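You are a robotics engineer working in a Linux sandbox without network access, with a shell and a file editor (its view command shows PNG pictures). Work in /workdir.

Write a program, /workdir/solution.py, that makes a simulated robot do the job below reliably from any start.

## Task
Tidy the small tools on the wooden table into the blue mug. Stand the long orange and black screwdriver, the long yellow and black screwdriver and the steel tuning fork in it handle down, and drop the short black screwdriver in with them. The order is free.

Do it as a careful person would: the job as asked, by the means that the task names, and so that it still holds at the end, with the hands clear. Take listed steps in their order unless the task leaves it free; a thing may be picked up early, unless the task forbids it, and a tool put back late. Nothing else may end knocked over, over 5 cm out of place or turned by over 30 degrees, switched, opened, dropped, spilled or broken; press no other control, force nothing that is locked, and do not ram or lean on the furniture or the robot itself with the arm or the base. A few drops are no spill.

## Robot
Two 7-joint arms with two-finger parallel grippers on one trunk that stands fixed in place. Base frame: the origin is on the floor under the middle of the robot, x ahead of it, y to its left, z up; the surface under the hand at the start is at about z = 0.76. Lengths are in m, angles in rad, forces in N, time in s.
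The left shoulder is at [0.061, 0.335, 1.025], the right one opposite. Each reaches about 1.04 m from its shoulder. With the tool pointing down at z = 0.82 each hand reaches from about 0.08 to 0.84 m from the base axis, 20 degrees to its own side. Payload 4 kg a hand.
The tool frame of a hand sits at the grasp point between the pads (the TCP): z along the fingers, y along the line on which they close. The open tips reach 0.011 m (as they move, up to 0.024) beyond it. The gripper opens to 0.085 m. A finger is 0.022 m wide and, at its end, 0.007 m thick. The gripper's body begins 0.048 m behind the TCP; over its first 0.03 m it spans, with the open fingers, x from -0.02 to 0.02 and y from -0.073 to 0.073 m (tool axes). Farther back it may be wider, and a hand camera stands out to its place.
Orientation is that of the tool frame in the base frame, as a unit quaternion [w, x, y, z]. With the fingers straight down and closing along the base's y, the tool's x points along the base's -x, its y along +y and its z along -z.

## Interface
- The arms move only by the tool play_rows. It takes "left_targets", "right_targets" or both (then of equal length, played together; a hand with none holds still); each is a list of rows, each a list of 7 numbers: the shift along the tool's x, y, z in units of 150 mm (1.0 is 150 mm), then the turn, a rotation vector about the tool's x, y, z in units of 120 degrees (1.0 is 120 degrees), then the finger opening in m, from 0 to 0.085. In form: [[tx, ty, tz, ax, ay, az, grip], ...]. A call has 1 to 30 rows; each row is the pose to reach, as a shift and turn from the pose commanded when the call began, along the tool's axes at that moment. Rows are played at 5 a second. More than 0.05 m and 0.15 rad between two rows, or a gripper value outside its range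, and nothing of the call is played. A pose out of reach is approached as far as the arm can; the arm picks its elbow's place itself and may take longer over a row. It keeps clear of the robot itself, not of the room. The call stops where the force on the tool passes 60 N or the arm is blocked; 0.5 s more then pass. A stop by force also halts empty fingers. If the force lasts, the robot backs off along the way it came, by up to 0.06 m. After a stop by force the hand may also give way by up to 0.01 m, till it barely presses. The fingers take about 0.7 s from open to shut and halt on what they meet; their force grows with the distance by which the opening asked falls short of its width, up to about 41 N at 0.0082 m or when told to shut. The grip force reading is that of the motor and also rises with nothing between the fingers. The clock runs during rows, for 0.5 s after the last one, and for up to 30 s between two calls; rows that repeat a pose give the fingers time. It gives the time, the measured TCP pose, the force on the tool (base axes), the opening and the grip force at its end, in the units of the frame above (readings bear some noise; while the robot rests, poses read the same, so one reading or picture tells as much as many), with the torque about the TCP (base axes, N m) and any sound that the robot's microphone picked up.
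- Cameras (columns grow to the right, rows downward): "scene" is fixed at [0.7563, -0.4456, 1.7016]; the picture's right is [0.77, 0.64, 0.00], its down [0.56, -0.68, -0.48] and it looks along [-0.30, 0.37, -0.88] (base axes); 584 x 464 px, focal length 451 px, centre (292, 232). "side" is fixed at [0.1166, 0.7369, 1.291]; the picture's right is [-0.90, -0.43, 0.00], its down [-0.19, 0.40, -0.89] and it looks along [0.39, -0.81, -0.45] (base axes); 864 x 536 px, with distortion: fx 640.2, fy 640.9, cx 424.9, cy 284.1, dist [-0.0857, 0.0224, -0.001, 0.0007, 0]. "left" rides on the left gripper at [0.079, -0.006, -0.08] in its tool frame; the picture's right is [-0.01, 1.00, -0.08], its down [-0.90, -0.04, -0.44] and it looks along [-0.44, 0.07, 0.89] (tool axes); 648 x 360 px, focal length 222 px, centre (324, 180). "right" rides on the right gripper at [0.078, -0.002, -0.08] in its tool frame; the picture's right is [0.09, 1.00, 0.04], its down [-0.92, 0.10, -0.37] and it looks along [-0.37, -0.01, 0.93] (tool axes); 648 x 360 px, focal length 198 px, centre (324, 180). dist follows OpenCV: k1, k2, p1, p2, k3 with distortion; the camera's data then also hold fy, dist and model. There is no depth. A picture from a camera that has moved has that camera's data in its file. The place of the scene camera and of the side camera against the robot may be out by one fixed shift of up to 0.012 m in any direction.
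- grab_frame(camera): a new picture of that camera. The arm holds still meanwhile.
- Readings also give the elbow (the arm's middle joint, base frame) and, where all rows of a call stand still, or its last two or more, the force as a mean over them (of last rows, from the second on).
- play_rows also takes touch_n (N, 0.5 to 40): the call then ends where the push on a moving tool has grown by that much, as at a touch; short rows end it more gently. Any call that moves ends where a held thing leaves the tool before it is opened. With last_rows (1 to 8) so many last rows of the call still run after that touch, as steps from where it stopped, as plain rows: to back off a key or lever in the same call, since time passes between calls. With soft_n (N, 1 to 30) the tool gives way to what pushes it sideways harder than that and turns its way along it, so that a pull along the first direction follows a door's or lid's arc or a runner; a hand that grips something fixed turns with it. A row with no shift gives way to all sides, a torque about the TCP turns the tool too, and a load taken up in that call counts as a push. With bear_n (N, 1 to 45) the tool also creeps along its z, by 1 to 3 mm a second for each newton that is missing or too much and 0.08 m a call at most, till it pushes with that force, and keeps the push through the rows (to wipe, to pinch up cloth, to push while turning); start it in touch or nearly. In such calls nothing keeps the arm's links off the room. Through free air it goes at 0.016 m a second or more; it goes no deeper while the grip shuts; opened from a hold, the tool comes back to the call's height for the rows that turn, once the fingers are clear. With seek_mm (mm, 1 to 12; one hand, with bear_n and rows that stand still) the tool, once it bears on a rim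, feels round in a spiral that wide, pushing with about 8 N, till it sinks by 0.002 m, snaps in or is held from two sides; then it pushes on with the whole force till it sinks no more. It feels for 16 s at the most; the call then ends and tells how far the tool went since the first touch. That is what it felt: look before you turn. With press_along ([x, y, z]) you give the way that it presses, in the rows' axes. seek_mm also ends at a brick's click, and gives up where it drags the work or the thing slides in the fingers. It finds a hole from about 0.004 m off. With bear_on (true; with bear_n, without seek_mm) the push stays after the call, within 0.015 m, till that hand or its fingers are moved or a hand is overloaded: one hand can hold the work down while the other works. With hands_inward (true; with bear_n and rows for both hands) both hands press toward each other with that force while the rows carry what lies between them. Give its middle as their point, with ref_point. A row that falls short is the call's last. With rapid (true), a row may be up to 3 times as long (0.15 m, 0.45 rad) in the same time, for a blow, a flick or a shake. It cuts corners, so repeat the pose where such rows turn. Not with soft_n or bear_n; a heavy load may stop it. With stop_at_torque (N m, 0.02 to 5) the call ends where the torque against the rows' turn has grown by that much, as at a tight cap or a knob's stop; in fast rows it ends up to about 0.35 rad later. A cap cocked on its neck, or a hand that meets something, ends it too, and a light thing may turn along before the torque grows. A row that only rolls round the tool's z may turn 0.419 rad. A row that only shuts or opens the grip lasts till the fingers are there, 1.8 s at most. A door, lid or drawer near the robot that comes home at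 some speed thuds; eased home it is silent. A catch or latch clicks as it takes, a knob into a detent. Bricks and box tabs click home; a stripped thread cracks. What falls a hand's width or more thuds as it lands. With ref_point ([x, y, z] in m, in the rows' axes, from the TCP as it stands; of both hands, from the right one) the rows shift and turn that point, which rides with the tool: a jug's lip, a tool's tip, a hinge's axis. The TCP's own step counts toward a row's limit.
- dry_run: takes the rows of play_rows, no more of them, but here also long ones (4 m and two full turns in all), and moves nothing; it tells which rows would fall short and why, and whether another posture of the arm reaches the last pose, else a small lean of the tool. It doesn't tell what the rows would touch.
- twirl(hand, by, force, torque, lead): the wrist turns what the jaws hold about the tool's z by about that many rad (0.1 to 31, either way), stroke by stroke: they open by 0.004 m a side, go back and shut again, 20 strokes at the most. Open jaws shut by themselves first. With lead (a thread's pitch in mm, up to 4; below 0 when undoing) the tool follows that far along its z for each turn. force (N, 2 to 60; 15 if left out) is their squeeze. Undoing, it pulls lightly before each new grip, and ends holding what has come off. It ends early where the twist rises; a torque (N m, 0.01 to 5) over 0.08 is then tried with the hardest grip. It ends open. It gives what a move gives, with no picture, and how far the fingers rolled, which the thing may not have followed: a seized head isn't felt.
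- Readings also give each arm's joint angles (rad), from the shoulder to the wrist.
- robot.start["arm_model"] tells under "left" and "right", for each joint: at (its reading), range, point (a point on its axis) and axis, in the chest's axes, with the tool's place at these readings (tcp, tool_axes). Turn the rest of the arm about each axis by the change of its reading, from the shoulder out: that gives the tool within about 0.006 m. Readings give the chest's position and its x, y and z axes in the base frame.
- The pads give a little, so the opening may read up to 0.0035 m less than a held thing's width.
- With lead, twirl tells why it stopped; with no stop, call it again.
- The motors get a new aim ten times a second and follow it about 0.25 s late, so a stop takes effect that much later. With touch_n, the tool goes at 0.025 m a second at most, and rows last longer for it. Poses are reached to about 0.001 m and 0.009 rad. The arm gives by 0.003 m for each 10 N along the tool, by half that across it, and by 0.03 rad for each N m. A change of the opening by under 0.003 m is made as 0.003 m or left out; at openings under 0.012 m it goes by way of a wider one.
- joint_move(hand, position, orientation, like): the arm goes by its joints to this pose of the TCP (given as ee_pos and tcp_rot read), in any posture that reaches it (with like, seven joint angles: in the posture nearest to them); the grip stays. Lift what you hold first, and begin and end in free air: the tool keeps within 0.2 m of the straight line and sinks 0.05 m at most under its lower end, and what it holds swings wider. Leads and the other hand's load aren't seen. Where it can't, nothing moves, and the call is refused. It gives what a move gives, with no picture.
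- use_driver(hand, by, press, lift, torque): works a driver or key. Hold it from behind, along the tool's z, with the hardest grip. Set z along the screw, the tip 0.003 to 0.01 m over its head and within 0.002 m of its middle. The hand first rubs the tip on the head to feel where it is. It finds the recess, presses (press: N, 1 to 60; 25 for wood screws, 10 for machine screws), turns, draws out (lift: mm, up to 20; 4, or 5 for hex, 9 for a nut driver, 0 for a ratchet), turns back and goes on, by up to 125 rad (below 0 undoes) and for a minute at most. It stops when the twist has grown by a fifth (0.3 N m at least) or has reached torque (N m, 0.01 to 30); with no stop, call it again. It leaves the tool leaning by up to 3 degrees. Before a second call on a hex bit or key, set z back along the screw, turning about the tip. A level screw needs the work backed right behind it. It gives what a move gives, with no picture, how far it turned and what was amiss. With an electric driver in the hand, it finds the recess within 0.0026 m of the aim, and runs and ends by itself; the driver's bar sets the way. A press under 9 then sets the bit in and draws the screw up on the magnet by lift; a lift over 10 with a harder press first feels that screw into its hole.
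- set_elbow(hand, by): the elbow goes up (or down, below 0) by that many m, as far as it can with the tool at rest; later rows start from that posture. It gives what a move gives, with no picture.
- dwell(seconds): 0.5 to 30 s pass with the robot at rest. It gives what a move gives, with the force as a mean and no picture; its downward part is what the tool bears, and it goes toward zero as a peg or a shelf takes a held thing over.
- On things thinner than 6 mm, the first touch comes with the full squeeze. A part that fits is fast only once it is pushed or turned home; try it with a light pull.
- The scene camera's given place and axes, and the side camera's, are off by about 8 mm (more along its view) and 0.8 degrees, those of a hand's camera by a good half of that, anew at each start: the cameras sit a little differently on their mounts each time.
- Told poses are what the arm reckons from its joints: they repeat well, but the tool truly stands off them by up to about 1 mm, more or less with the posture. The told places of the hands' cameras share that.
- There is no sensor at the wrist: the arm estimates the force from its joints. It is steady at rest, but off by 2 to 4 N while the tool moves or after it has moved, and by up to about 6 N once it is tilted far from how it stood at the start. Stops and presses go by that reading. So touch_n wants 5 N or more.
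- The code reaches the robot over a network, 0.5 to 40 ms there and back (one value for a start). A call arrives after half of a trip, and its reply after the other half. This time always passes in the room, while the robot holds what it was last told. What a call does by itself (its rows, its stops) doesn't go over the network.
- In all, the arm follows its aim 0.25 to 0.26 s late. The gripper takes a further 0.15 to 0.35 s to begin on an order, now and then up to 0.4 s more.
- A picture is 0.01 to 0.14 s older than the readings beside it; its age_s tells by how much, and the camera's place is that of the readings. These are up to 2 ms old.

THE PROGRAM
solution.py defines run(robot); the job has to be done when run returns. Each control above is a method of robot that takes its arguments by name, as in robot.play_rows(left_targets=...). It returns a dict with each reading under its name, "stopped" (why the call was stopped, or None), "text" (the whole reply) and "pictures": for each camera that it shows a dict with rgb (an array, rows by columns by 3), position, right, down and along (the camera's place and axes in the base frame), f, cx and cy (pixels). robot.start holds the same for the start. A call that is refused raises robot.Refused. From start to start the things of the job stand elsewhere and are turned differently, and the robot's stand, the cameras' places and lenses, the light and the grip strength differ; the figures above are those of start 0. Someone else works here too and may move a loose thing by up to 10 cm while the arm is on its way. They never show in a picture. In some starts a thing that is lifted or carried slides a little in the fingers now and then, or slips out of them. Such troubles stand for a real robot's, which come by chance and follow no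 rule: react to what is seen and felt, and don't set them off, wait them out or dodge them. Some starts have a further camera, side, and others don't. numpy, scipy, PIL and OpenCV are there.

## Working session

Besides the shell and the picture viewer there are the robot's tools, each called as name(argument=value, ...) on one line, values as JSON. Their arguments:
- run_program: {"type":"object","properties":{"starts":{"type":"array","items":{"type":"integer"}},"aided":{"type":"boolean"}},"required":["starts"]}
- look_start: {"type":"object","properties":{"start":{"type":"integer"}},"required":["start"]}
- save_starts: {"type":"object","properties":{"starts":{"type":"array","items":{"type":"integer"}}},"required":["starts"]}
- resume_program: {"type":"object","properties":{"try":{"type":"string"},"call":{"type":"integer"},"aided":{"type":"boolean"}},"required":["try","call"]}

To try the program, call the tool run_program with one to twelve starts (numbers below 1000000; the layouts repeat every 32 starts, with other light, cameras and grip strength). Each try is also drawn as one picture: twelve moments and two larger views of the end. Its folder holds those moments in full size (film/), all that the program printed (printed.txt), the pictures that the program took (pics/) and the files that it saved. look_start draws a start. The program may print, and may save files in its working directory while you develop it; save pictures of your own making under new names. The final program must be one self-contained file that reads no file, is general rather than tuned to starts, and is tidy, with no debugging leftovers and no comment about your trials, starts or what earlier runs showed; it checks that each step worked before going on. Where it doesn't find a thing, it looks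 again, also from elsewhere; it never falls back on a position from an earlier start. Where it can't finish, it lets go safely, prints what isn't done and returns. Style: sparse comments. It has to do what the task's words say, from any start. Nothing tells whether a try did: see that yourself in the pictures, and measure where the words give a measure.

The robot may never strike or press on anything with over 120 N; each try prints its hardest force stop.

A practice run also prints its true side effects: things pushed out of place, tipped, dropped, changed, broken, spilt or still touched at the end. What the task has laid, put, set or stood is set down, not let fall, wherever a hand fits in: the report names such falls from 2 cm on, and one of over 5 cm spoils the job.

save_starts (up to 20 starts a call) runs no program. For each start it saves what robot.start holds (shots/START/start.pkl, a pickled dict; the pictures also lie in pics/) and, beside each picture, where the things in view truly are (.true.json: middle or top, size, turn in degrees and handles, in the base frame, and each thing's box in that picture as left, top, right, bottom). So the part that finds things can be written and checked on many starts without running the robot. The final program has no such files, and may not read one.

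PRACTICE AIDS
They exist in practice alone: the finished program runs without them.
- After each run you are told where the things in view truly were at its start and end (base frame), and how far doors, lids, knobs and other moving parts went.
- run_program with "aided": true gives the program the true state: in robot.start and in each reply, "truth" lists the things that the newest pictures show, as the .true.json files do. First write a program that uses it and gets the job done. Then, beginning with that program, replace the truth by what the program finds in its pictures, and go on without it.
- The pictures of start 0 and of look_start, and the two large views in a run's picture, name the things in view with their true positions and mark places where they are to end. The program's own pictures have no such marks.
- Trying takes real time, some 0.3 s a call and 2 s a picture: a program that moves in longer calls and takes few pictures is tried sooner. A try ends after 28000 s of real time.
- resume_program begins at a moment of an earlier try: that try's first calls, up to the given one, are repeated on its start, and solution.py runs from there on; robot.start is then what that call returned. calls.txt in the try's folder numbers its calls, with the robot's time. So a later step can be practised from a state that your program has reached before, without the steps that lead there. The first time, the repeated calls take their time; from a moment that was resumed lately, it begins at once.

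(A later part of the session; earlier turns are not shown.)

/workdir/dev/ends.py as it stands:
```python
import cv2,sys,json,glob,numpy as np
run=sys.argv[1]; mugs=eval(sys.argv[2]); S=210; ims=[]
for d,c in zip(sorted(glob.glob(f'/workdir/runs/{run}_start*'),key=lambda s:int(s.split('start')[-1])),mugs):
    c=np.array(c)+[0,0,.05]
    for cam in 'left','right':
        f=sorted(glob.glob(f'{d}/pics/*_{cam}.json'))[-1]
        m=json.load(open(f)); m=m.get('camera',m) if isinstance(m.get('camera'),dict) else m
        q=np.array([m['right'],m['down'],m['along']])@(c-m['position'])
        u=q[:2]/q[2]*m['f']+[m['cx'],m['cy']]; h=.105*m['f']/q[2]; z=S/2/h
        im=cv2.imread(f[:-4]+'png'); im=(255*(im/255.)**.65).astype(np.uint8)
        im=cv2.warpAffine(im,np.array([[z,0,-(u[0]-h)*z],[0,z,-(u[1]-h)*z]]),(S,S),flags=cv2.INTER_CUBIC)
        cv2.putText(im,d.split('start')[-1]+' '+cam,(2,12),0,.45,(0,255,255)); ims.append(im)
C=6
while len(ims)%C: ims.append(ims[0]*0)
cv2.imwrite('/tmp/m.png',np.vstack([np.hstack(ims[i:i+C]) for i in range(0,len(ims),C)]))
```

run_program(starts=[536,537,538,539,540,541,542,543,544,545])

```text
start 536: the program ran to its end; ended at 345 s after 195 calls; force stops 0; side effects: none; picture: runs/058_start536/film.png
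truly, at the start (base frame, m): cross screwdriver middle [0.628, 0.108, 0.769], turned 179.0 degrees; mug middle [0.742, 0.216, 0.801], turned -107.0 degrees; flat screwdriver middle [0.821, -0.157, 0.769], turned -121.0 degrees; tuning fork middle [0.383, -0.134, 0.757], turned -2.0 degrees; stubby screwdriver middle [0.689, 0.01, 0.77], turned -8.0 degrees; kitchen scale tare button middle [0.479, -0.336, 0.773], slid to -0.0 (shut 0.0, open 0.002); kitchen scale middle [0.567, -0.285, 0.763], turned -93.0 degrees; trumpet middle [0.452, 0.602, 0.812], turned -84.0 degrees
truly, at the end (base frame, m): cross screwdriver middle [0.735, 0.249, 0.862], turned -177.0 degrees; mug middle [0.742, 0.217, 0.801], turned -107.0 degrees; flat screwdriver middle [0.768, 0.231, 0.868], turned 42.0 degrees; tuning fork middle [0.764, 0.255, 0.821], turned 44.0 degrees; stubby screwdriver middle [0.733, 0.214, 0.811], turned -134.0 degrees; trumpet middle [0.452, 0.602, 0.812], turned -84.0 degrees; kitchen scale tare button middle [0.479, -0.336, 0.773], slid to -0.0 (shut 0.0, open 0.002)
truly, parts that move: kitchen scale tare button slides from 0 (shut) to 2 (open) mm: -0 at the start, -0 to -0 on the way, -0 at the end; trumpet third valve slides from 0 (shut) to 15 (open) mm: -0 at the start, -0 to -0 on the way, -0 at the end; trumpet second valve slides from 0 (shut) to 15 (open) mm: -0 at the start, -0 to -0 on the way, -0 at the end; trumpet case lid turns from 0 (shut) to 92 (open) degrees: -0 at the start, -0 to -0 on the way, -0 at the end; trumpet first valve slides from 0 (shut) to 15 (open) mm: -0 at the start, -0 to -0 on the way, -0 at the end

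start 537: the program ran to its end; ended at 415 s after 247 calls; force stops 0; side effects: none; picture: runs/058_start537/film.png
truly, at the start (base frame, m): cross screwdriver middle [0.753, 0.126, 0.767], turned -27.0 degrees; mug middle [0.725, -0.054, 0.799], turned 113.0 degrees; flat screwdriver middle [0.826, -0.158, 0.767], turned -83.0 degrees; tuning fork middle [0.363, -0.021, 0.755], turned 33.0 degrees; stubby screwdriver middle [0.545, -0.09, 0.768], turned 43.0 degrees; kitchen scale tare button middle [0.516, -0.394, 0.771], slid to -0.0 (shut 0.0, open 0.002); kitchen scale middle [0.597, -0.333, 0.761], turned -86.0 degrees; trumpet middle [0.43, 0.544, 0.81], turned -78.0 degrees
truly, at the end (base frame, m): cross screwdriver middle [0.744, -0.062, 0.86], turned -120.0 degrees; mug middle [0.725, -0.054, 0.799], turned 113.0 degrees; flat screwdriver middle [0.733, -0.092, 0.866], turned -51.0 degrees; tuning fork middle [0.756, -0.084, 0.819], turned -24.0 degrees; stubby screwdriver middle [0.709, -0.061, 0.807], turned 161.0 degrees; trumpet middle [0.43, 0.544, 0.81], turned -78.0 degrees; kitchen scale tare button middle [0.516, -0.394, 0.771], slid to -0.0 (shut 0.0, open 0.002)
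truly, parts that move: kitchen scale tare button slides from 0 (shut) to 2 (open) mm: -0 at the start, -0 to -0 on the way, -0 at the end; trumpet third valve slides from 0 (shut) to 15 (open) mm: -0 at the start, -0 to -0 on the way, -0 at the end; trumpet second valve slides from 0 (shut) to 15 (open) mm: -0 at the start, -0 to -0 on the way, -0 at the end; trumpet first valve slides from 0 (shut) to 15 (open) mm: -0 at the start, -0 to -0 on the way, -0 at the end; trumpet case lid turns from 0 (shut) to 92 (open) degrees: -0 at the start, -0 to -0 on the way, -0 at the end

start 538: the program ran to its end; ended at 704 s after 389 calls; force stops 0; side effects: none; picture: runs/058_start538/film.png
truly, at the start (base frame, m): cross screwdriver middle [0.239, 0.216, 0.776], turned -122.0 degrees; mug middle [0.622, 0.097, 0.808], turned -138.0 degrees; flat screwdriver middle [0.777, -0.115, 0.776], turned -56.0 degrees; tuning fork middle [0.433, 0.14, 0.764], turned 132.0 degrees; stubby screwdriver middle [0.271, 0.01, 0.777], turned 167.0 degrees; trumpet middle [0.408, 0.478, 0.819], turned -83.0 degrees; trumpet third valve middle [0.463, 0.48, 0.784], slid to -0.0 (shut 0.0, open 0.015); trumpet second valve middle [0.46, 0.505, 0.784], slid to -0.0 (shut 0.0, open 0.015); trumpet first valve middle [0.457, 0.53, 0.784], slid to -0.0 (shut 0.0, open 0.015); trumpet case lid middle [0.671, 0.617, 0.899], turned to -0.0 degrees (shut 0.0, open 92.0); kitchen scale middle [0.473, -0.295, 0.77], turned -89.0 degrees; kitchen scale tare button middle [0.388, -0.351, 0.78], slid to -0.0 (shut 0.0, open 0.002)
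truly, at the end (base frame, m): cross screwdriver middle [0.648, 0.124, 0.869], turned -19.0 degrees; mug middle [0.623, 0.098, 0.808], turned -138.0 degrees; flat screwdriver middle [0.66, 0.097, 0.874], turned 4.0 degrees; tuning fork middle [0.662, 0.115, 0.829], turned 0.0 degrees; stubby screwdriver middle [0.612, 0.104, 0.816], turned -134.0 degrees; trumpet middle [0.408, 0.478, 0.819], turned -83.0 degrees; kitchen scale tare button middle [0.388, -0.351, 0.78], slid to -0.0 (shut 0.0, open 0.002); trumpet third valve middle [0.463, 0.48, 0.784], slid to -0.0 (shut 0.0, open 0.015); kitchen scale middle [0.473, -0.295, 0.77], turned -89.0 degrees
truly, parts that move: trumpet third valve slides from 0 (shut) to 15 (open) mm: -0 at the start, -0 to -0 on the way, -0 at the end; trumpet second valve slides from 0 (shut) to 15 (open) mm: -0 at the start, -0 to -0 on the way, -0 at the end; trumpet first valve slides from 0 (shut) to 15 (open) mm: -0 at the start, -0 to -0 on the way, -0 at the end; trumpet case lid turns from 0 (shut) to 92 (open) degrees: -0 at the start, -0 to -0 on the way, -0 at the end; kitchen scale tare button slides from 0 (shut) to 2 (open) mm: -0 at the start, -0 to -0 on the way, -0 at the end

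start 539: the program ran to its end; ended at 400 s after 213 calls; force stops 0; side effects: none; picture: runs/058_start539/film.png
truly, at the start (base frame, m): cross screwdriver middle [0.408, 0.026, 0.769], turned 86.0 degrees; mug middle [0.569, -0.045, 0.801], turned -158.0 degrees; flat screwdriver middle [0.707, -0.023, 0.769], turned 96.0 degrees; tuning fork middle [0.459, -0.045, 0.757], turned -94.0 degrees; stubby screwdriver middle [0.292, -0.062, 0.77], turned 14.0 degrees; kitchen scale middle [0.412, -0.243, 0.763], turned -93.0 degrees; kitchen scale tare button middle [0.323, -0.294, 0.773], slid to -0.0 (shut 0.0, open 0.002); trumpet middle [0.469, 0.549, 0.812], turned -115.0 degrees
truly, at the end (base frame, m): cross screwdriver middle [0.592, -0.018, 0.863], turned -16.0 degrees; mug middle [0.573, -0.041, 0.801], turned -159.0 degrees; flat screwdriver middle [0.607, -0.051, 0.868], turned 1.0 degrees; tuning fork middle [0.613, -0.021, 0.822], turned 18.0 degrees; stubby screwdriver middle [0.566, -0.036, 0.814], turned -176.0 degrees; trumpet middle [0.469, 0.549, 0.812], turned -115.0 degrees; kitchen scale tare button middle [0.323, -0.294, 0.773], slid to -0.0 (shut 0.0, open 0.002); kitchen scale middle [0.412, -0.243, 0.763], turned -93.0 degrees
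truly, parts that move: kitchen scale tare button slides from 0 (shut) to 2 (open) mm: -0 at the start, -0 to -0 on the way, -0 at the end; trumpet third valve slides from 0 (shut) to 15 (open) mm: -0 at the start, -0 to -0 on the way, -0 at the end; trumpet second valve slides from 0 (shut) to 15 (open) mm: -0 at the start, -0 to -0 on the way, -0 at the end; trumpet first valve slides from 0 (shut) to 15 (open) mm: -0 at the start, -0 to -0 on the way, -0 at the end; trumpet case lid turns from 0 (shut) to 92 (open) degrees: -0 at the start, -0 to -0 on the way, -0 at the end

start 540: the program ran to its end; ended at 417 s after 213 calls; force stops 0; side effects: none; picture: runs/058_start540/film.png
truly, at the start (base frame, m): cross screwdriver middle [0.535, 0.176, 0.78], turned -92.0 degrees; mug middle [0.756, 0.096, 0.813], turned 77.0 degrees; flat screwdriver middle [0.64, -0.221, 0.781], turned -68.0 degrees; tuning fork middle [0.329, 0.154, 0.768], turned -143.0 degrees; stubby screwdriver middle [0.244, -0.059, 0.782], turned 100.0 degrees; kitchen scale middle [0.401, -0.158, 0.774], turned -95.0 degrees; kitchen scale tare button middle [0.311, -0.205, 0.784], slid to -0.0 (shut 0.0, open 0.002); trumpet middle [0.463, 0.561, 0.823], turned -125.0 degrees
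truly, at the end (base frame, m): cross screwdriver middle [0.752, 0.098, 0.874], turned 164.0 degrees; mug middle [0.756, 0.098, 0.813], turned 70.0 degrees; flat screwdriver middle [0.764, 0.064, 0.879], turned -8.0 degrees; tuning fork middle [0.776, 0.08, 0.833], turned -4.0 degrees; stubby screwdriver middle [0.726, 0.08, 0.827], turned 136.0 degrees; trumpet middle [0.463, 0.561, 0.823], turned -125.0 degrees; kitchen scale tare button middle [0.311, -0.205, 0.784], slid to -0.0 (shut 0.0, open 0.002); kitchen scale middle [0.401, -0.158, 0.774], turned -95.0 degrees; trumpet third valve middle [0.505, 0.526, 0.789], slid to -0.0 (shut 0.0, open 0.015)
truly, parts that move: kitchen scale tare button slides from 0 (shut) to 2 (open) mm: -0 at the start, -0 to -0 on the way, -0 at the end; trumpet third valve slides from 0 (shut) to 15 (open) mm: -0 at the start, -0 to -0 on the way, -0 at the end; trumpet second valve slides from 0 (shut) to 15 (open) mm: -0 at the start, -0 to -0 on the way, -0 at the end; trumpet first valve slides from 0 (shut) to 15 (open) mm: -0 at the start, -0 to -0 on the way, -0 at the end; trumpet case lid turns from 0 (shut) to 92 (open) degrees: -0 at the start, -0 to -0 on the way, -0 at the end

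start 541: the program ran to its end; ended at 709 s after 438 calls; force stops 0; side effects: none; picture: runs/058_start541/film.png
truly, at the start (base frame, m): cross screwdriver middle [0.431, 0.287, 0.784], turned -153.0 degrees; mug middle [0.841, 0.192, 0.816], turned -41.0 degrees; flat screwdriver middle [0.826, -0.12, 0.784], turned 64.0 degrees; tuning fork middle [0.668, 0.159, 0.772], turned 31.0 degrees; stubby screwdriver middle [0.367, -0.223, 0.785], turned 1.0 degrees; kitchen scale tare button middle [0.477, -0.265, 0.788], slid to -0.0 (shut 0.0, open 0.002); trumpet middle [0.516, 0.657, 0.827], turned -109.0 degrees; kitchen scale middle [0.569, -0.22, 0.778], turned -96.0 degrees
truly, at the end (base frame, m): cross screwdriver middle [0.821, 0.226, 0.877], turned -132.0 degrees; mug middle [0.836, 0.197, 0.816], turned -47.0 degrees; flat screwdriver middle [0.848, 0.199, 0.88], turned 9.0 degrees; tuning fork middle [0.849, 0.22, 0.836], turned 16.0 degrees; stubby screwdriver middle [0.808, 0.198, 0.84], turned -169.0 degrees; kitchen scale tare button middle [0.477, -0.265, 0.788], slid to -0.0 (shut 0.0, open 0.002); trumpet middle [0.516, 0.657, 0.827], turned -109.0 degrees
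truly, parts that move: kitchen scale tare button slides from 0 (shut) to 2 (open) mm: -0 at the start, -0 to -0 on the way, -0 at the end; trumpet case lid turns from 0 (shut) to 92 (open) degrees: -0 at the start, -0 to -0 on the way, -0 at the end; trumpet third valve slides from 0 (shut) to 15 (open) mm: -0 at the start, -0 to -0 on the way, -0 at the end; trumpet second valve slides from 0 (shut) to 15 (open) mm: -0 at the start, -0 to -0 on the way, -0 at the end; trumpet first valve slides from 0 (shut) to 15 (open) mm: -0 at the start, -0 to -0 on the way, -0 at the end

start 542: the program ran to its end; ended at 429 s after 237 calls; force stops 0; side effects: none; picture: runs/058_start542/film.png
truly, at the start (base frame, m): cross screwdriver middle [0.751, 0.247, 0.778], turned 19.0 degrees; mug middle [0.787, 0.105, 0.81], turned 64.0 degrees; flat screwdriver middle [0.871, -0.197, 0.778], turned 72.0 degrees; tuning fork middle [0.673, -0.013, 0.766], turned 77.0 degrees; stubby screwdriver middle [0.34, -0.128, 0.779], turned -92.0 degrees; trumpet middle [0.477, 0.632, 0.821], turned -100.0 degrees; kitchen scale tare button middle [0.493, -0.268, 0.782], slid to -0.0 (shut 0.0, open 0.002); kitchen scale middle [0.582, -0.218, 0.772], turned -93.0 degrees; trumpet third valve middle [0.531, 0.618, 0.786], slid to -0.0 (shut 0.0, open 0.015); trumpet second valve middle [0.535, 0.643, 0.786], slid to -0.0 (shut 0.0, open 0.015); trumpet first valve middle [0.539, 0.668, 0.786], slid to -0.0 (shut 0.0, open 0.015)
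truly, at the end (base frame, m): cross screwdriver middle [0.775, 0.109, 0.871], turned -169.0 degrees; mug middle [0.786, 0.108, 0.81], turned 62.0 degrees; flat screwdriver middle [0.798, 0.08, 0.876], turned 12.0 degrees; tuning fork middle [0.803, 0.102, 0.831], turned -5.0 degrees; stubby screwdriver middle [0.755, 0.085, 0.831], turned 179.0 degrees; trumpet middle [0.477, 0.632, 0.821], turned -100.0 degrees; kitchen scale tare button middle [0.493, -0.268, 0.782], slid to -0.0 (shut 0.0, open 0.002)
truly, parts that move: kitchen scale tare button slides from 0 (shut) to 2 (open) mm: -0 at the start, -0 to -0 on the way, -0 at the end; trumpet third valve slides from 0 (shut) to 15 (open) mm: -0 at the start, -0 to -0 on the way, -0 at the end; trumpet second valve slides from 0 (shut) to 15 (open) mm: -0 at the start, -0 to -0 on the way, -0 at the end; trumpet first valve slides from 0 (shut) to 15 (open) mm: -0 at the start, -0 to -0 on the way, -0 at the end; trumpet case lid turns from 0 (shut) to 92 (open) degrees: -0 at the start, -0 to -0 on the way, -0 at the end

start 543: the program ran to its end; ended at 416 s after 247 calls; force stops 0; side effects: none; picture: runs/058_start543/film.png
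truly, at the start (base frame, m): cross screwdriver middle [0.799, -0.299, 0.772], turned 169.0 degrees; mug middle [0.705, 0.01, 0.804], turned 106.0 degrees; flat screwdriver middle [0.423, 0.284, 0.772], turned 9.0 degrees; tuning fork middle [0.584, 0.016, 0.76], turned -102.0 degrees; stubby screwdriver middle [0.604, -0.182, 0.773], turned 167.0 degrees; kitchen scale tare button middle [0.44, -0.388, 0.776], slid to -0.0 (shut 0.0, open 0.002); kitchen scale middle [0.522, -0.327, 0.766], turned -86.0 degrees
truly, at the end (base frame, m): cross screwdriver middle [0.712, 0.014, 0.866], turned 143.0 degrees; mug middle [0.706, 0.013, 0.804], turned 102.0 degrees; flat screwdriver middle [0.722, -0.021, 0.871], turned -2.0 degrees; tuning fork middle [0.736, -0.006, 0.825], turned -6.0 degrees; stubby screwdriver middle [0.685, -0.003, 0.816], turned 136.0 degrees; trumpet middle [0.437, 0.572, 0.815], turned -106.0 degrees; kitchen scale tare button middle [0.44, -0.388, 0.776], slid to -0.0 (shut 0.0, open 0.002); kitchen scale middle [0.522, -0.327, 0.766], turned -86.0 degrees
truly, parts that move: kitchen scale tare button slides from 0 (shut) to 2 (open) mm: -0 at the start, -0 to -0 on the way, -0 at the end; trumpet third valve slides from 0 (shut) to 15 (open) mm: -0 at the start, -0 to -0 on the way, -0 at the end; trumpet second valve slides from 0 (shut) to 15 (open) mm: -0 at the start, -0 to -0 on the way, -0 at the end; trumpet first valve slides from 0 (shut) to 15 (open) mm: -0 at the start, -0 to -0 on the way, -0 at the end; trumpet case lid turns from 0 (shut) to 92 (open) degrees: -0 at the start, -0 to -0 on the way, -0 at the end

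start 544: the program ran to its end; ended at 356 s after 192 calls; force stops 0; side effects: none; picture: runs/058_start544/film.png
truly, at the start (base frame, m): cross screwdriver middle [0.441, 0.273, 0.775], turned -16.0 degrees; mug middle [0.579, 0.101, 0.807], turned 21.0 degrees; flat screwdriver middle [0.775, -0.257, 0.775], turned 106.0 degrees; tuning fork middle [0.343, -0.081, 0.763], turned -85.0 degrees; stubby screwdriver middle [0.502, -0.011, 0.776], turned -169.0 degrees; kitchen scale tare button middle [0.46, -0.355, 0.779], slid to -0.0 (shut 0.0, open 0.002); kitchen scale middle [0.551, -0.308, 0.769], turned -95.0 degrees
truly, at the end (base frame, m): cross screwdriver middle [0.542, 0.105, 0.868], turned -136.0 degrees; mug middle [0.575, 0.102, 0.807], turned 19.0 degrees; flat screwdriver middle [0.578, 0.104, 0.873], turned 73.0 degrees; tuning fork middle [0.57, 0.12, 0.828], turned 36.0 degrees; stubby screwdriver middle [0.548, 0.074, 0.817], turned -138.0 degrees; kitchen scale tare button middle [0.46, -0.355, 0.779], slid to -0.0 (shut 0.0, open 0.002); trumpet middle [0.537, 0.59, 0.818], turned -85.0 degrees
truly, parts that move: kitchen scale tare button slides from 0 (shut) to 2 (open) mm: -0 at the start, -0 to -0 on the way, -0 at the end; trumpet third valve slides from 0 (shut) to 15 (open) mm: -0 at the start, -0 to -0 on the way, -0 at the end; trumpet case lid turns from 0 (shut) to 92 (open) degrees: -0 at the start, -0 to -0 on the way, -0 at the end

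start 545: the program ran to its end; ended at 421 s after 230 calls; force stops 0; side effects: none; picture: runs/058_start545/film.png
truly, at the start (base frame, m): cross screwdriver middle [0.516, 0.131, 0.77], turned -160.0 degrees; mug middle [0.714, 0.154, 0.803], turned 141.0 degrees; flat screwdriver middle [0.828, -0.099, 0.771], turned 66.0 degrees; tuning fork middle [0.399, 0.043, 0.758], turned -162.0 degrees; stubby screwdriver middle [0.356, -0.057, 0.772], turned -16.0 degrees; kitchen scale middle [0.463, -0.193, 0.764], turned -83.0 degrees; kitchen scale tare button middle [0.384, -0.258, 0.774], slid to -0.0 (shut 0.0, open 0.002); trumpet middle [0.411, 0.481, 0.813], turned -86.0 degrees
truly, at the end (base frame, m): cross screwdriver middle [0.726, 0.165, 0.864], turned 162.0 degrees; mug middle [0.714, 0.158, 0.803], turned 140.0 degrees; flat screwdriver middle [0.747, 0.13, 0.869], turned -10.0 degrees; tuning fork middle [0.755, 0.154, 0.823], turned 17.0 degrees; stubby screwdriver middle [0.705, 0.14, 0.815], turned -168.0 degrees; trumpet middle [0.411, 0.481, 0.813], turned -86.0 degrees; kitchen scale tare button middle [0.384, -0.258, 0.774], slid to -0.0 (shut 0.0, open 0.002); trumpet third valve middle [0.466, 0.48, 0.779], slid to -0.0 (shut 0.0, open 0.015); trumpet second valve middle [0.465, 0.505, 0.778], slid to -0.0 (shut 0.0, open 0.015); trumpet first valve middle [0.463, 0.53, 0.778], slid to -0.0 (shut 0.0, open 0.015)
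truly, parts that move: kitchen scale tare button slides from 0 (shut) to 2 (open) mm: -0 at the start, -0 to -0 on the way, -0 at the end; trumpet third valve slides from 0 (shut) to 15 (open) mm: -0 at the start, -0 to -0 on the way, -0 at the end; trumpet second valve slides from 0 (shut) to 15 (open) mm: -0 at the start, -0 to -0 on the way, -0 at the end; trumpet first valve slides from 0 (shut) to 15 (open) mm: -0 at the start, -0 to -0 on the way, -0 at the end; trumpet case lid turns from 0 (shut) to 92 (open) degrees: -0 at the start, -0 to -0 on the way, -0 at the end
```

```bash
cd /workdir && for d in runs/057_* runs/058_*; do echo $d $(cat $d/printed.txt | head -5); done; python3 dev/ends.py '05[78]' "[(.78,.147,.817),(.561,-.029,.799),(.747,.234,.801),(.732,-.07,.799),(.636,.11,.808),(.59,-.035,.801),(.75,.081,.813),(.824,.21,.816),(.778,.092,.81),(.71,-.004,.804),(.558,.096,.807),(.728,.147,.803)]"
```

```text
runs/057_start534
runs/057_start535
runs/058_start536
runs/058_start537
runs/058_start538
runs/058_start539
runs/058_start540
runs/058_start541
runs/058_start542
runs/058_start543
runs/058_start544
runs/058_start545
```

View /tmp/m.png

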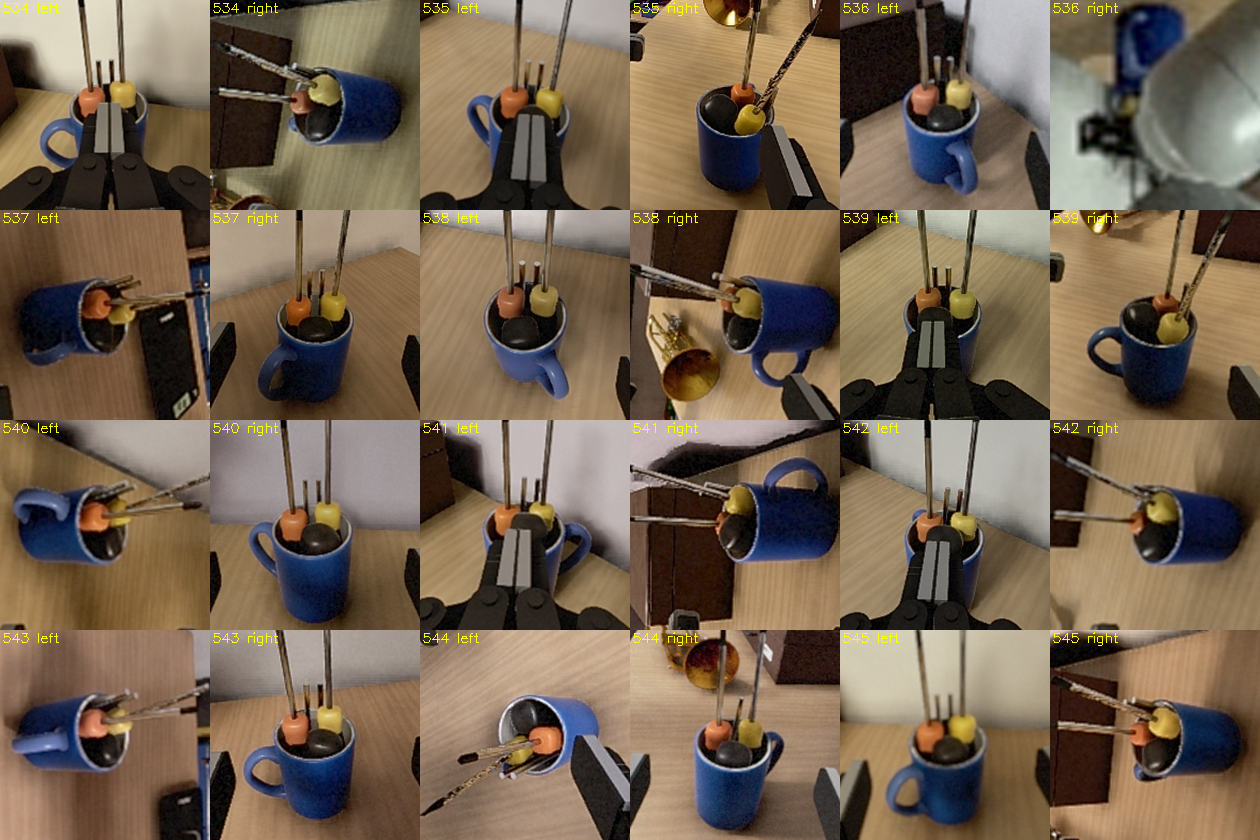

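run_program(starts=[546,547,548,549,550,551,552,553,554,555])

```text
start 546: the program ran to its end; ended at 388 s after 217 calls; force stops 0; side effects: none; picture: runs/059_start546/film.png
truly, at the start (base frame, m): cross screwdriver middle [0.49, 0.159, 0.771], turned 41.0 degrees; mug middle [0.827, -0.037, 0.803], turned -135.0 degrees; flat screwdriver middle [0.717, -0.155, 0.771], turned 170.0 degrees; tuning fork middle [0.587, 0.037, 0.758], turned 168.0 degrees; stubby screwdriver middle [0.526, -0.135, 0.772], turned 100.0 degrees; kitchen scale tare button middle [0.516, -0.341, 0.774], slid to -0.0 (shut 0.0, open 0.002); kitchen scale middle [0.603, -0.286, 0.764], turned -90.0 degrees; trumpet middle [0.526, 0.599, 0.814], turned -109.0 degrees
truly, at the end (base frame, m): cross screwdriver middle [0.839, 0.003, 0.864], turned 134.0 degrees; mug middle [0.824, -0.029, 0.803], turned -139.0 degrees; flat screwdriver middle [0.85, -0.035, 0.869], turned -7.0 degrees; tuning fork middle [0.864, -0.019, 0.823], turned -5.0 degrees; stubby screwdriver middle [0.812, -0.016, 0.82], turned 155.0 degrees; trumpet middle [0.526, 0.599, 0.814], turned -109.0 degrees; kitchen scale tare button middle [0.516, -0.341, 0.774], slid to -0.0 (shut 0.0, open 0.002)
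truly, parts that move: kitchen scale tare button slides from 0 (shut) to 2 (open) mm: -0 at the start, -0 to -0 on the way, -0 at the end; trumpet third valve slides from 0 (shut) to 15 (open) mm: -0 at the start, -0 to -0 on the way, -0 at the end; trumpet second valve slides from 0 (shut) to 15 (open) mm: -0 at the start, -0 to -0 on the way, -0 at the end; trumpet case lid turns from 0 (shut) to 92 (open) degrees: -0 at the start, -0 to -0 on the way, -0 at the end

start 547: the program ran to its end; ended at 375 s after 205 calls; force stops 0; side effects: none; picture: runs/059_start547/film.png
truly, at the start (base frame, m): cross screwdriver middle [0.366, 0.061, 0.773], turned -17.0 degrees; mug middle [0.568, 0.096, 0.805], turned -10.0 degrees; flat screwdriver middle [0.743, -0.168, 0.773], turned -43.0 degrees; tuning fork middle [0.28, 0.18, 0.76], turned 126.0 degrees; stubby screwdriver middle [0.362, -0.102, 0.774], turned 106.0 degrees; kitchen scale middle [0.446, -0.323, 0.766], turned -90.0 degrees; kitchen scale tare button middle [0.36, -0.378, 0.777], slid to -0.0 (shut 0.0, open 0.002)
truly, at the end (base frame, m): cross screwdriver middle [0.525, 0.111, 0.866], turned -125.0 degrees; mug middle [0.559, 0.1, 0.805], turned -14.0 degrees; flat screwdriver middle [0.559, 0.11, 0.872], turned 82.0 degrees; tuning fork middle [0.548, 0.13, 0.825], turned 60.0 degrees; stubby screwdriver middle [0.539, 0.08, 0.816], turned -68.0 degrees; kitchen scale tare button middle [0.36, -0.378, 0.777], slid to -0.0 (shut 0.0, open 0.002); trumpet middle [0.403, 0.605, 0.816], turned -71.0 degrees; kitchen scale middle [0.446, -0.323, 0.766], turned -90.0 degrees
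truly, parts that move: kitchen scale tare button slides from 0 (shut) to 2 (open) mm: -0 at the start, -0 to -0 on the way, -0 at the end; trumpet third valve slides from 0 (shut) to 15 (open) mm: -0 at the start, -0 to -0 on the way, -0 at the end; trumpet case lid turns from 0 (shut) to 92 (open) degrees: -0 at the start, -0 to -0 on the way, -0 at the end; trumpet second valve slides from 0 (shut) to 15 (open) mm: -0 at the start, -0 to -0 on the way, -0 at the end; trumpet first valve slides from 0 (shut) to 15 (open) mm: -0 at the start, -0 to -0 on the way, -0 at the end

start 548: the program ran to its end; ended at 531 s after 252 calls; force stops 0; side effects: none; picture: runs/059_start548/film.png
truly, at the start (base frame, m): cross screwdriver middle [0.431, 0.151, 0.784], turned 5.0 degrees; mug middle [0.639, -0.042, 0.817], turned 45.0 degrees; flat screwdriver middle [0.682, -0.191, 0.785], turned 166.0 degrees; tuning fork middle [0.327, -0.033, 0.772], turned 141.0 degrees; stubby screwdriver middle [0.344, -0.161, 0.786], turned 169.0 degrees; kitchen scale middle [0.45, -0.295, 0.778], turned -39.0 degrees; kitchen scale tare button middle [0.439, -0.397, 0.788], slid to -0.0 (shut 0.0, open 0.002)
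truly, at the end (base frame, m): cross screwdriver middle [0.629, -0.038, 0.878], turned 174.0 degrees; mug middle [0.638, -0.041, 0.817], turned 43.0 degrees; flat screwdriver middle [0.638, -0.071, 0.883], turned -7.0 degrees; tuning fork middle [0.652, -0.053, 0.837], turned -3.0 degrees; stubby screwdriver middle [0.601, -0.051, 0.824], turned 158.0 degrees; kitchen scale tare button middle [0.439, -0.397, 0.788], slid to -0.0 (shut 0.0, open 0.002); kitchen scale middle [0.45, -0.295, 0.778], turned -39.0 degrees; trumpet middle [0.487, 0.6, 0.827], turned -83.0 degrees
truly, parts that move: kitchen scale tare button slides from 0 (shut) to 2 (open) mm: -0 at the start, -0 to -0 on the way, -0 at the end; trumpet third valve slides from 0 (shut) to 15 (open) mm: -0 at the start, -0 to -0 on the way, -0 at the end; trumpet second valve slides from 0 (shut) to 15 (open) mm: -0 at the start, -0 to -0 on the way, -0 at the end; trumpet case lid turns from 0 (shut) to 92 (open) degrees: -0 at the start, -0 to -0 on the way, -0 at the end

start 549: the program ran to its end; ended at 417 s after 229 calls; force stops 0; side effects: none; picture: runs/059_start549/film.png
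truly, at the start (base frame, m): cross screwdriver middle [0.6, 0.118, 0.776], turned -125.0 degrees; mug middle [0.84, -0.113, 0.808], turned -28.0 degrees; flat screwdriver middle [0.881, 0.038, 0.776], turned 29.0 degrees; tuning fork middle [0.534, -0.109, 0.763], turned -171.0 degrees; stubby screwdriver middle [0.523, -0.025, 0.777], turned 156.0 degrees; kitchen scale tare button middle [0.484, -0.358, 0.78], slid to -0.0 (shut 0.0, open 0.002); kitchen scale middle [0.57, -0.303, 0.769], turned -90.0 degrees
truly, at the end (base frame, m): cross screwdriver middle [0.833, -0.085, 0.869], turned 143.0 degrees; mug middle [0.841, -0.11, 0.808], turned -29.0 degrees; flat screwdriver middle [0.835, -0.123, 0.874], turned -24.0 degrees; tuning fork middle [0.851, -0.109, 0.828], turned -21.0 degrees; stubby screwdriver middle [0.802, -0.093, 0.826], turned 148.0 degrees; kitchen scale tare button middle [0.484, -0.358, 0.78], slid to -0.0 (shut 0.0, open 0.002)
truly, parts that move: kitchen scale tare button slides from 0 (shut) to 2 (open) mm: -0 at the start, -0 to -0 on the way, -0 at the end; trumpet third valve slides from 0 (shut) to 15 (open) mm: -0 at the start, -0 to -0 on the way, -0 at the end

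start 550: the program ran to its end; ended at 335 s after 190 calls; force stops 0; side effects: none; picture: runs/059_start550/film.png
truly, at the start (base frame, m): cross screwdriver middle [0.308, 0.162, 0.781], turned -45.0 degrees; mug middle [0.573, 0.189, 0.813], turned 90.0 degrees; flat screwdriver middle [0.67, -0.16, 0.781], turned -163.0 degrees; tuning fork middle [0.362, -0.026, 0.768], turned -127.0 degrees; stubby screwdriver middle [0.487, -0.138, 0.782], turned 103.0 degrees; kitchen scale middle [0.424, -0.331, 0.774], turned -66.0 degrees; kitchen scale tare button middle [0.368, -0.416, 0.784], slid to -0.0 (shut 0.0, open 0.002); trumpet middle [0.382, 0.54, 0.823], turned -66.0 degrees
truly, at the end (base frame, m): cross screwdriver middle [0.554, 0.18, 0.874], turned -107.0 degrees; mug middle [0.569, 0.19, 0.813], turned 87.0 degrees; flat screwdriver middle [0.589, 0.181, 0.878], turned 67.0 degrees; tuning fork middle [0.576, 0.198, 0.833], turned 67.0 degrees; stubby screwdriver middle [0.56, 0.149, 0.831], turned -142.0 degrees; trumpet middle [0.382, 0.54, 0.823], turned -66.0 degrees; kitchen scale tare button middle [0.368, -0.416, 0.784], slid to -0.0 (shut 0.0, open 0.002); kitchen scale middle [0.424, -0.331, 0.774], turned -66.0 degrees
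truly, parts that move: kitchen scale tare button slides from 0 (shut) to 2 (open) mm: -0 at the start, -0 to -0 on the way, -0 at the end; trumpet third valve slides from 0 (shut) to 15 (open) mm: -0 at the start, -0 to -0 on the way, -0 at the end; trumpet second valve slides from 0 (shut) to 15 (open) mm: -0 at the start, -0 to -0 on the way, -0 at the end; trumpet first valve slides from 0 (shut) to 15 (open) mm: -0 at the start, -0 to -0 on the way, -0 at the end; trumpet case lid turns from 0 (shut) to 92 (open) degrees: -0 at the start, -0 to -0 on the way, -0 at the end

start 551: the program ran to its end; ended at 446 s after 229 calls; force stops 0; side effects: none; picture: runs/059_start551/film.png
truly, at the start (base frame, m): cross screwdriver middle [0.525, 0.153, 0.778], turned 152.0 degrees; mug middle [0.718, 0.033, 0.81], turned 142.0 degrees; flat screwdriver middle [0.487, 0.035, 0.778], turned 165.0 degrees; tuning fork middle [0.222, 0.018, 0.766], turned -95.0 degrees; stubby screwdriver middle [0.222, -0.242, 0.779], turned 73.0 degrees; kitchen scale middle [0.388, -0.285, 0.772], turned -87.0 degrees; kitchen scale tare button middle [0.305, -0.344, 0.782], slid to -0.0 (shut 0.0, open 0.002); trumpet middle [0.448, 0.492, 0.821], turned -104.0 degrees
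truly, at the end (base frame, m): cross screwdriver middle [0.736, 0.041, 0.871], turned 156.0 degrees; mug middle [0.719, 0.034, 0.81], turned 142.0 degrees; flat screwdriver middle [0.747, 0.007, 0.877], turned -4.0 degrees; tuning fork middle [0.761, 0.024, 0.831], turned 1.0 degrees; stubby screwdriver middle [0.709, 0.02, 0.818], turned -153.0 degrees; trumpet middle [0.448, 0.492, 0.821], turned -104.0 degrees; kitchen scale tare button middle [0.305, -0.344, 0.782], slid to -0.0 (shut 0.0, open 0.002); kitchen scale middle [0.388, -0.285, 0.772], turned -87.0 degrees
truly, parts that move: kitchen scale tare button slides from 0 (shut) to 2 (open) mm: -0 at the start, -0 to -0 on the way, -0 at the end; trumpet third valve slides from 0 (shut) to 15 (open) mm: -0 at the start, -0 to -0 on the way, -0 at the end; trumpet second valve slides from 0 (shut) to 15 (open) mm: -0 at the start, -0 to -0 on the way, -0 at the end; trumpet first valve slides from 0 (shut) to 15 (open) mm: -0 at the start, -0 to -0 on the way, -0 at the end; trumpet case lid turns from 0 (shut) to 92 (open) degrees: -0 at the start, -0 to -0 on the way, -0 at the end

start 552: the program ran to its end; ended at 526 s after 302 calls; force stops 0; side effects: none; picture: runs/059_start552/film.png
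truly, at the start (base frame, m): cross screwdriver middle [0.474, 0.234, 0.776], turned 29.0 degrees; mug middle [0.793, 0.149, 0.808], turned 45.0 degrees; flat screwdriver middle [0.788, -0.176, 0.776], turned 94.0 degrees; tuning fork middle [0.368, 0.022, 0.764], turned -9.0 degrees; stubby screwdriver middle [0.524, -0.073, 0.777], turned 146.0 degrees; kitchen scale tare button middle [0.358, -0.212, 0.78], slid to -0.0 (shut 0.0, open 0.002); trumpet middle [0.536, 0.576, 0.819], turned -92.0 degrees; kitchen scale middle [0.456, -0.242, 0.77], turned -140.0 degrees
truly, at the end (base frame, m): cross screwdriver middle [0.788, 0.157, 0.869], turned 31.0 degrees; mug middle [0.792, 0.149, 0.808], turned 46.0 degrees; flat screwdriver middle [0.798, 0.123, 0.874], turned 9.0 degrees; tuning fork middle [0.806, 0.142, 0.829], turned -4.0 degrees; stubby screwdriver middle [0.755, 0.136, 0.82], turned 155.0 degrees; kitchen scale tare button middle [0.358, -0.212, 0.78], slid to -0.0 (shut 0.0, open 0.002); trumpet middle [0.536, 0.576, 0.819], turned -92.0 degrees; kitchen scale middle [0.456, -0.242, 0.77], turned -140.0 degrees
truly, parts that move: kitchen scale tare button slides from 0 (shut) to 2 (open) mm: -0 at the start, -0 to -0 on the way, -0 at the end; trumpet third valve slides from 0 (shut) to 15 (open) mm: -0 at the start, -0 to -0 on the way, -0 at the end; trumpet second valve slides from 0 (shut) to 15 (open) mm: -0 at the start, -0 to -0 on the way, -0 at the end; trumpet first valve slides from 0 (shut) to 15 (open) mm: -0 at the start, -0 to -0 on the way, -0 at the end; trumpet case lid turns from 0 (shut) to 92 (open) degrees: -0 at the start, -0 to -0 on the way, -0 at the end

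start 553: the program ran to its end; ended at 514 s after 285 calls; force stops 0; side effects: none; picture: runs/059_start553/film.png
truly, at the start (base frame, m): cross screwdriver middle [0.614, 0.282, 0.776], turned -142.0 degrees; mug middle [0.519, 0.096, 0.808], turned 156.0 degrees; flat screwdriver middle [0.747, -0.248, 0.776], turned 64.0 degrees; tuning fork middle [0.417, 0.239, 0.764], turned 47.0 degrees; stubby screwdriver middle [0.48, -0.019, 0.777], turned -171.0 degrees; kitchen scale tare button middle [0.441, -0.257, 0.78], slid to -0.0 (shut 0.0, open 0.002); kitchen scale middle [0.517, -0.188, 0.77], turned -81.0 degrees
truly, at the end (base frame, m): cross screwdriver middle [0.533, 0.109, 0.869], turned 168.0 degrees; mug middle [0.52, 0.097, 0.808], turned 159.0 degrees; flat screwdriver middle [0.556, 0.079, 0.874], turned 17.0 degrees; tuning fork middle [0.562, 0.098, 0.828], turned 18.0 degrees; stubby screwdriver middle [0.513, 0.083, 0.819], turned 176.0 degrees; trumpet middle [0.463, 0.617, 0.819], turned -89.0 degrees; kitchen scale tare button middle [0.441, -0.257, 0.78], slid to -0.0 (shut 0.0, open 0.002)
truly, parts that move: kitchen scale tare button slides from 0 (shut) to 2 (open) mm: -0 at the start, -0 to -0 on the way, -0 at the end; trumpet third valve slides from 0 (shut) to 15 (open) mm: -0 at the start, -0 to -0 on the way, -0 at the end; trumpet second valve slides from 0 (shut) to 15 (open) mm: -0 at the start, -0 to -0 on the way, -0 at the end; trumpet first valve slides from 0 (shut) to 15 (open) mm: -0 at the start, -0 to -0 on the way, -0 at the end; trumpet case lid turns from 0 (shut) to 92 (open) degrees: -0 at the start, -0 to -0 on the way, -0 at the end

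start 554: the program ran to its end; ended at 368 s after 197 calls; force stops 0; side effects: none; picture: runs/059_start554/film.png
truly, at the start (base frame, m): cross screwdriver middle [0.398, 0.163, 0.768], turned 7.0 degrees; mug middle [0.704, 0.05, 0.8], turned 56.0 degrees; flat screwdriver middle [0.806, -0.079, 0.768], turned 88.0 degrees; tuning fork middle [0.284, -0.078, 0.756], turned -37.0 degrees; stubby screwdriver middle [0.306, 0.023, 0.769], turned 159.0 degrees; kitchen scale middle [0.468, -0.257, 0.762], turned -94.0 degrees; kitchen scale tare button middle [0.378, -0.306, 0.772], slid to -0.0 (shut 0.0, open 0.002); trumpet middle [0.505, 0.589, 0.811], turned -89.0 degrees
truly, at the end (base frame, m): cross screwdriver middle [0.692, 0.054, 0.861], turned 170.0 degrees; mug middle [0.705, 0.05, 0.8], turned 55.0 degrees; flat screwdriver middle [0.712, 0.022, 0.867], turned 4.0 degrees; tuning fork middle [0.72, 0.043, 0.82], turned 14.0 degrees; stubby screwdriver middle [0.671, 0.028, 0.808], turned 180.0 degrees; kitchen scale tare button middle [0.378, -0.306, 0.772], slid to -0.0 (shut 0.0, open 0.002); trumpet middle [0.505, 0.589, 0.811], turned -89.0 degrees; kitchen scale middle [0.468, -0.257, 0.762], turned -94.0 degrees
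truly, parts that move: kitchen scale tare button slides from 0 (shut) to 2 (open) mm: -0 at the start, -0 to -0 on the way, -0 at the end; trumpet third valve slides from 0 (shut) to 15 (open) mm: -0 at the start, -0 to -0 on the way, -0 at the end; trumpet second valve slides from 0 (shut) to 15 (open) mm: -0 at the start, -0 to -0 on the way, -0 at the end; trumpet case lid turns from 0 (shut) to 92 (open) degrees: -0 at the start, -0 to -0 on the way, -0 at the end

start 555: the program ran to its end; ended at 488 s after 272 calls; force stops 0; side effects: none; picture: runs/059_start555/film.png
truly, at the start (base frame, m): cross screwdriver middle [0.744, 0.162, 0.781], turned -117.0 degrees; mug middle [0.594, 0.167, 0.813], turned 145.0 degrees; flat screwdriver middle [0.728, -0.103, 0.781], turned 6.0 degrees; tuning fork middle [0.533, -0.026, 0.768], turned -122.0 degrees; stubby screwdriver middle [0.335, -0.096, 0.782], turned 169.0 degrees; trumpet middle [0.435, 0.574, 0.823], turned -95.0 degrees; kitchen scale middle [0.553, -0.294, 0.774], turned -89.0 degrees; kitchen scale tare button middle [0.468, -0.35, 0.784], slid to -0.0 (shut 0.0, open 0.002); trumpet third valve middle [0.49, 0.564, 0.789], slid to -0.0 (shut 0.0, open 0.015); trumpet second valve middle [0.492, 0.589, 0.788], slid to -0.0 (shut 0.0, open 0.015); trumpet first valve middle [0.494, 0.614, 0.788], slid to -0.0 (shut 0.0, open 0.015)
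truly, at the end (base frame, m): cross screwdriver middle [0.6, 0.171, 0.874], turned -130.0 degrees; mug middle [0.594, 0.167, 0.813], turned 144.0 degrees; flat screwdriver middle [0.634, 0.16, 0.877], turned 46.0 degrees; tuning fork middle [0.627, 0.177, 0.833], turned 29.0 degrees; stubby screwdriver middle [0.588, 0.142, 0.831], turned -174.0 degrees; trumpet middle [0.435, 0.574, 0.823], turned -95.0 degrees; kitchen scale tare button middle [0.468, -0.35, 0.784], slid to -0.0 (shut 0.0, open 0.002)
truly, parts that move: kitchen scale tare button slides from 0 (shut) to 2 (open) mm: -0 at the start, -0 to -0 on the way, -0 at the end; trumpet third valve slides from 0 (shut) to 15 (open) mm: -0 at the start, -0 to -0 on the way, -0 at the end; trumpet second valve slides from 0 (shut) to 15 (open) mm: -0 at the start, -0 to -0 on the way, -0 at the end; trumpet first valve slides from 0 (shut) to 15 (open) mm: -0 at the start, -0 to -0 on the way, -0 at the end; trumpet case lid turns from 0 (shut) to 92 (open) degrees: -0 at the start, -0 to -0 on the way, -0 at the end
```

```bash
cd /workdir && cat runs/059_*/printed.txt; python3 dev/ends.py '059' "[(.837,-.017,.803),(.542,.104,.805),(.625,-.053,.817),(.825,-.101,.808),(.568,.172,.813),(.733,.023,.81),(.78,.136,.808),(.537,.091,.808),(.695,.035,.8),(.608,.157,.813)]"; python3 - <<'E'
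import glob
for d in sorted(glob.glob('runs/05[5789]_*')):
    N=sorted(f.split('/')[-1][:-4] for f in glob.glob(d+'/pics/*.png')); s=''; last=-5
    for n in N:
        i=int(n[:3])
        if i<17: continue
        s+=(' ' if i>last+1 else '')+n[4].upper(); last=i
    print(d[5:], s.replace('LRS','3'))
E
```

```text
055_start411  LR LS L L 3 3 3 LS L L 3 3 3 LS L L 3 3 3 LS L L 3 3 3
055_start459  LR RS R R 3 3 3 LS L 3 LS L L 3 3 3 RS R R LS L L 3 LS L L 3 3 3 LS L L 3 3 3
055_start460  LR RS R R 3 3 3 RS R R 3 3 3 RS R R 3 3 3 RS R R 3 3 3
055_start461  LR RS R R 3 3 3 RS R R 3 3 3 RS R R 3 3 3 RS R R 3 3 3
055_start462  R LS L L 3 LS L L 3 LS L L 3 LS L L 3 3 3 LS L 3 RS R R 3 LS LS L L 3 3 3 RS R R RS R R 3 3 3 LS L L 3 3 3
055_start463  LR RS R R 3 3 3 LS L L 3 3 3 RS R R 3 3 3 LS L L 3 3 3 3
055_start464  LR LS L L 3 3 3 RS R 3 RS R R 3 RS R R 3 3 3 LS L L 3 3 3 RS R R 3 3 3
055_start465  LR RS R R 3 3 3 RS R R 3 3 3 RS R R 3 3 3 RS R R 3 3 3
055_start466  LR LS L L 3 3 3 LS L L 3 3 3 RS R R RS R R 3 3 3 RS R R 3 3 3 3
055_start467  LR LS L L 3 3 3 LS L L 3 3 3 RS R R 3 3 3 LS L L 3 3 3 3
055_start468  LR LS L L 3 LS L L 3 LS L L 3 3 3 LS L L 3 3 3 RS R R RS R R 3 3 3 LS L L 3 3 3 3
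055_start469  LR LS L L 3 3 3 LS L L 3 LS L L 3 3 3 3 3 RS R R RS R R 3 3 3 RS R R 3 3 3 3
057_start534  LR LS L L LS L L 3 3 3 LS L L 3 3 3 RS R R 3 3 3 LS L L 3 3 3 3
057_start535  LR LS L L 3 3 3 LS L L 3 3 3 RS R R LS L L 3 LS L L 3 LS L L 3 3 3 LS L L 3 LS L L 3 3 3 3
058_start536  LR LS L L 3 3 3 LS L L 3 3 3 RS R 3 RS R R 3 3 3 LS L L 3 3 3
058_start537  LR LS L L 3 LS L L 3 3 3 LS L L LS L L 3 LS L L 3 3 3 RS R R 3 3 LR S RS R R 3 3 3
058_start538  LR LS L L 3 3 3 RS R R 3 RS R R 3 RS R R 3 3 3 RS R 3 RS R R 3 RS R R 3 3 3 3 3 RS R R 3 RS R R 3 LS L L 3 LS RS R R 3 LS LS LS L L 3 3 3
058_start539  LR LS L L 3 3 3 LS L L 3 3 3 LS L L 3 3 3 LS L L 3 3 3 3
058_start540  LR RS R R 3 3 3 LS L L 3 3 3 RS R R 3 3 3 LS L L RS R R 3 3 3
058_start541  LR LS L L 3 LS L L 3 LS LS L L 3 LS L L 3 LS L L 3 3 3 RS R R 3 RS R R 3 3 3 RS R R LS L L 3 LS L L 3 LS L L 3 LS L L 3 3 3 LS L L 3 3 3 LS L L 3 LS L L 3 LS L L 3 3 3 3
058_start542  R LS L L 3 3 3 LS L L LS L L 3 3 3 RS R R LS L L 3 3 3 LS L L 3 3 3 3
058_start543  LR RS R R 3 RS R R 3 RS R R 3 RS R R 3 3 3 RS R R 3 3 3 LS L L 3 3 3 RS R R 3 3 3
058_start544  LR RS R R 3 3 3 RS R R 3 3 3 RS R R 3 3 3 RS R R 3 3 3
058_start545  LR LS L L 3 3 3 LS L L 3 3 3 RS R 3 RS R R LS L L 3 3 3 LS L L 3 3 3
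059_start546  LR LS L L 3 3 3 LS L L L RS LS L L 3 3 3 RS R R 3 3 3 RS R R 3 3 3 3
059_start547  LR RS R R 3 3 3 RS R R 3 3 3 3 3 RS R R 3 3 3 RS R R 3 3 3
059_start548  LR LS L L 3 3 3 LS L L 3 3 3 LS L L 3 3 3 LS L L 3 3 3 LS L L 3 3 3
059_start549  LR RS R R 3 3 3 LS L L 3 3 3 LS L L LS L L 3 3 3 RS R R 3 3 3 3
059_start550  LR RS R R 3 3 3 RS R R 3 3 3 RS R R 3 3 3 RS R R 3 3 3 3
059_start551  LR LS L L LS L L 3 3 3 LS L L 3 3 3 LS L L 3 3 3 LS L L RS R R 3 3 3
059_start552  LR LS L L 3 3 3 LS L L LS L L 3 LS L L 3 LS L L L RS LS L L L RS LS L L 3 3 3 RS R R 3 3 3 RS R R 3 RS R R 3 3 3 3
059_start553  LR LS L L 3 3 3 LS L L 3 3 3 RS R R 3 RS R R 3 RS R R LS L L 3 RS R R 3 3 3 LS L L 3 3 3
059_start554  LR LS L L 3 3 3 LS L L 3 3 3 RS R R 3 3 3 LS L L 3 3 3
059_start555  R RS R R 3 3 3 LS L L RS LS L L 3 3 3 RS R R LS L L 3 LS L L LS L L 3 3 3 LS L L 3 3 3 3
```

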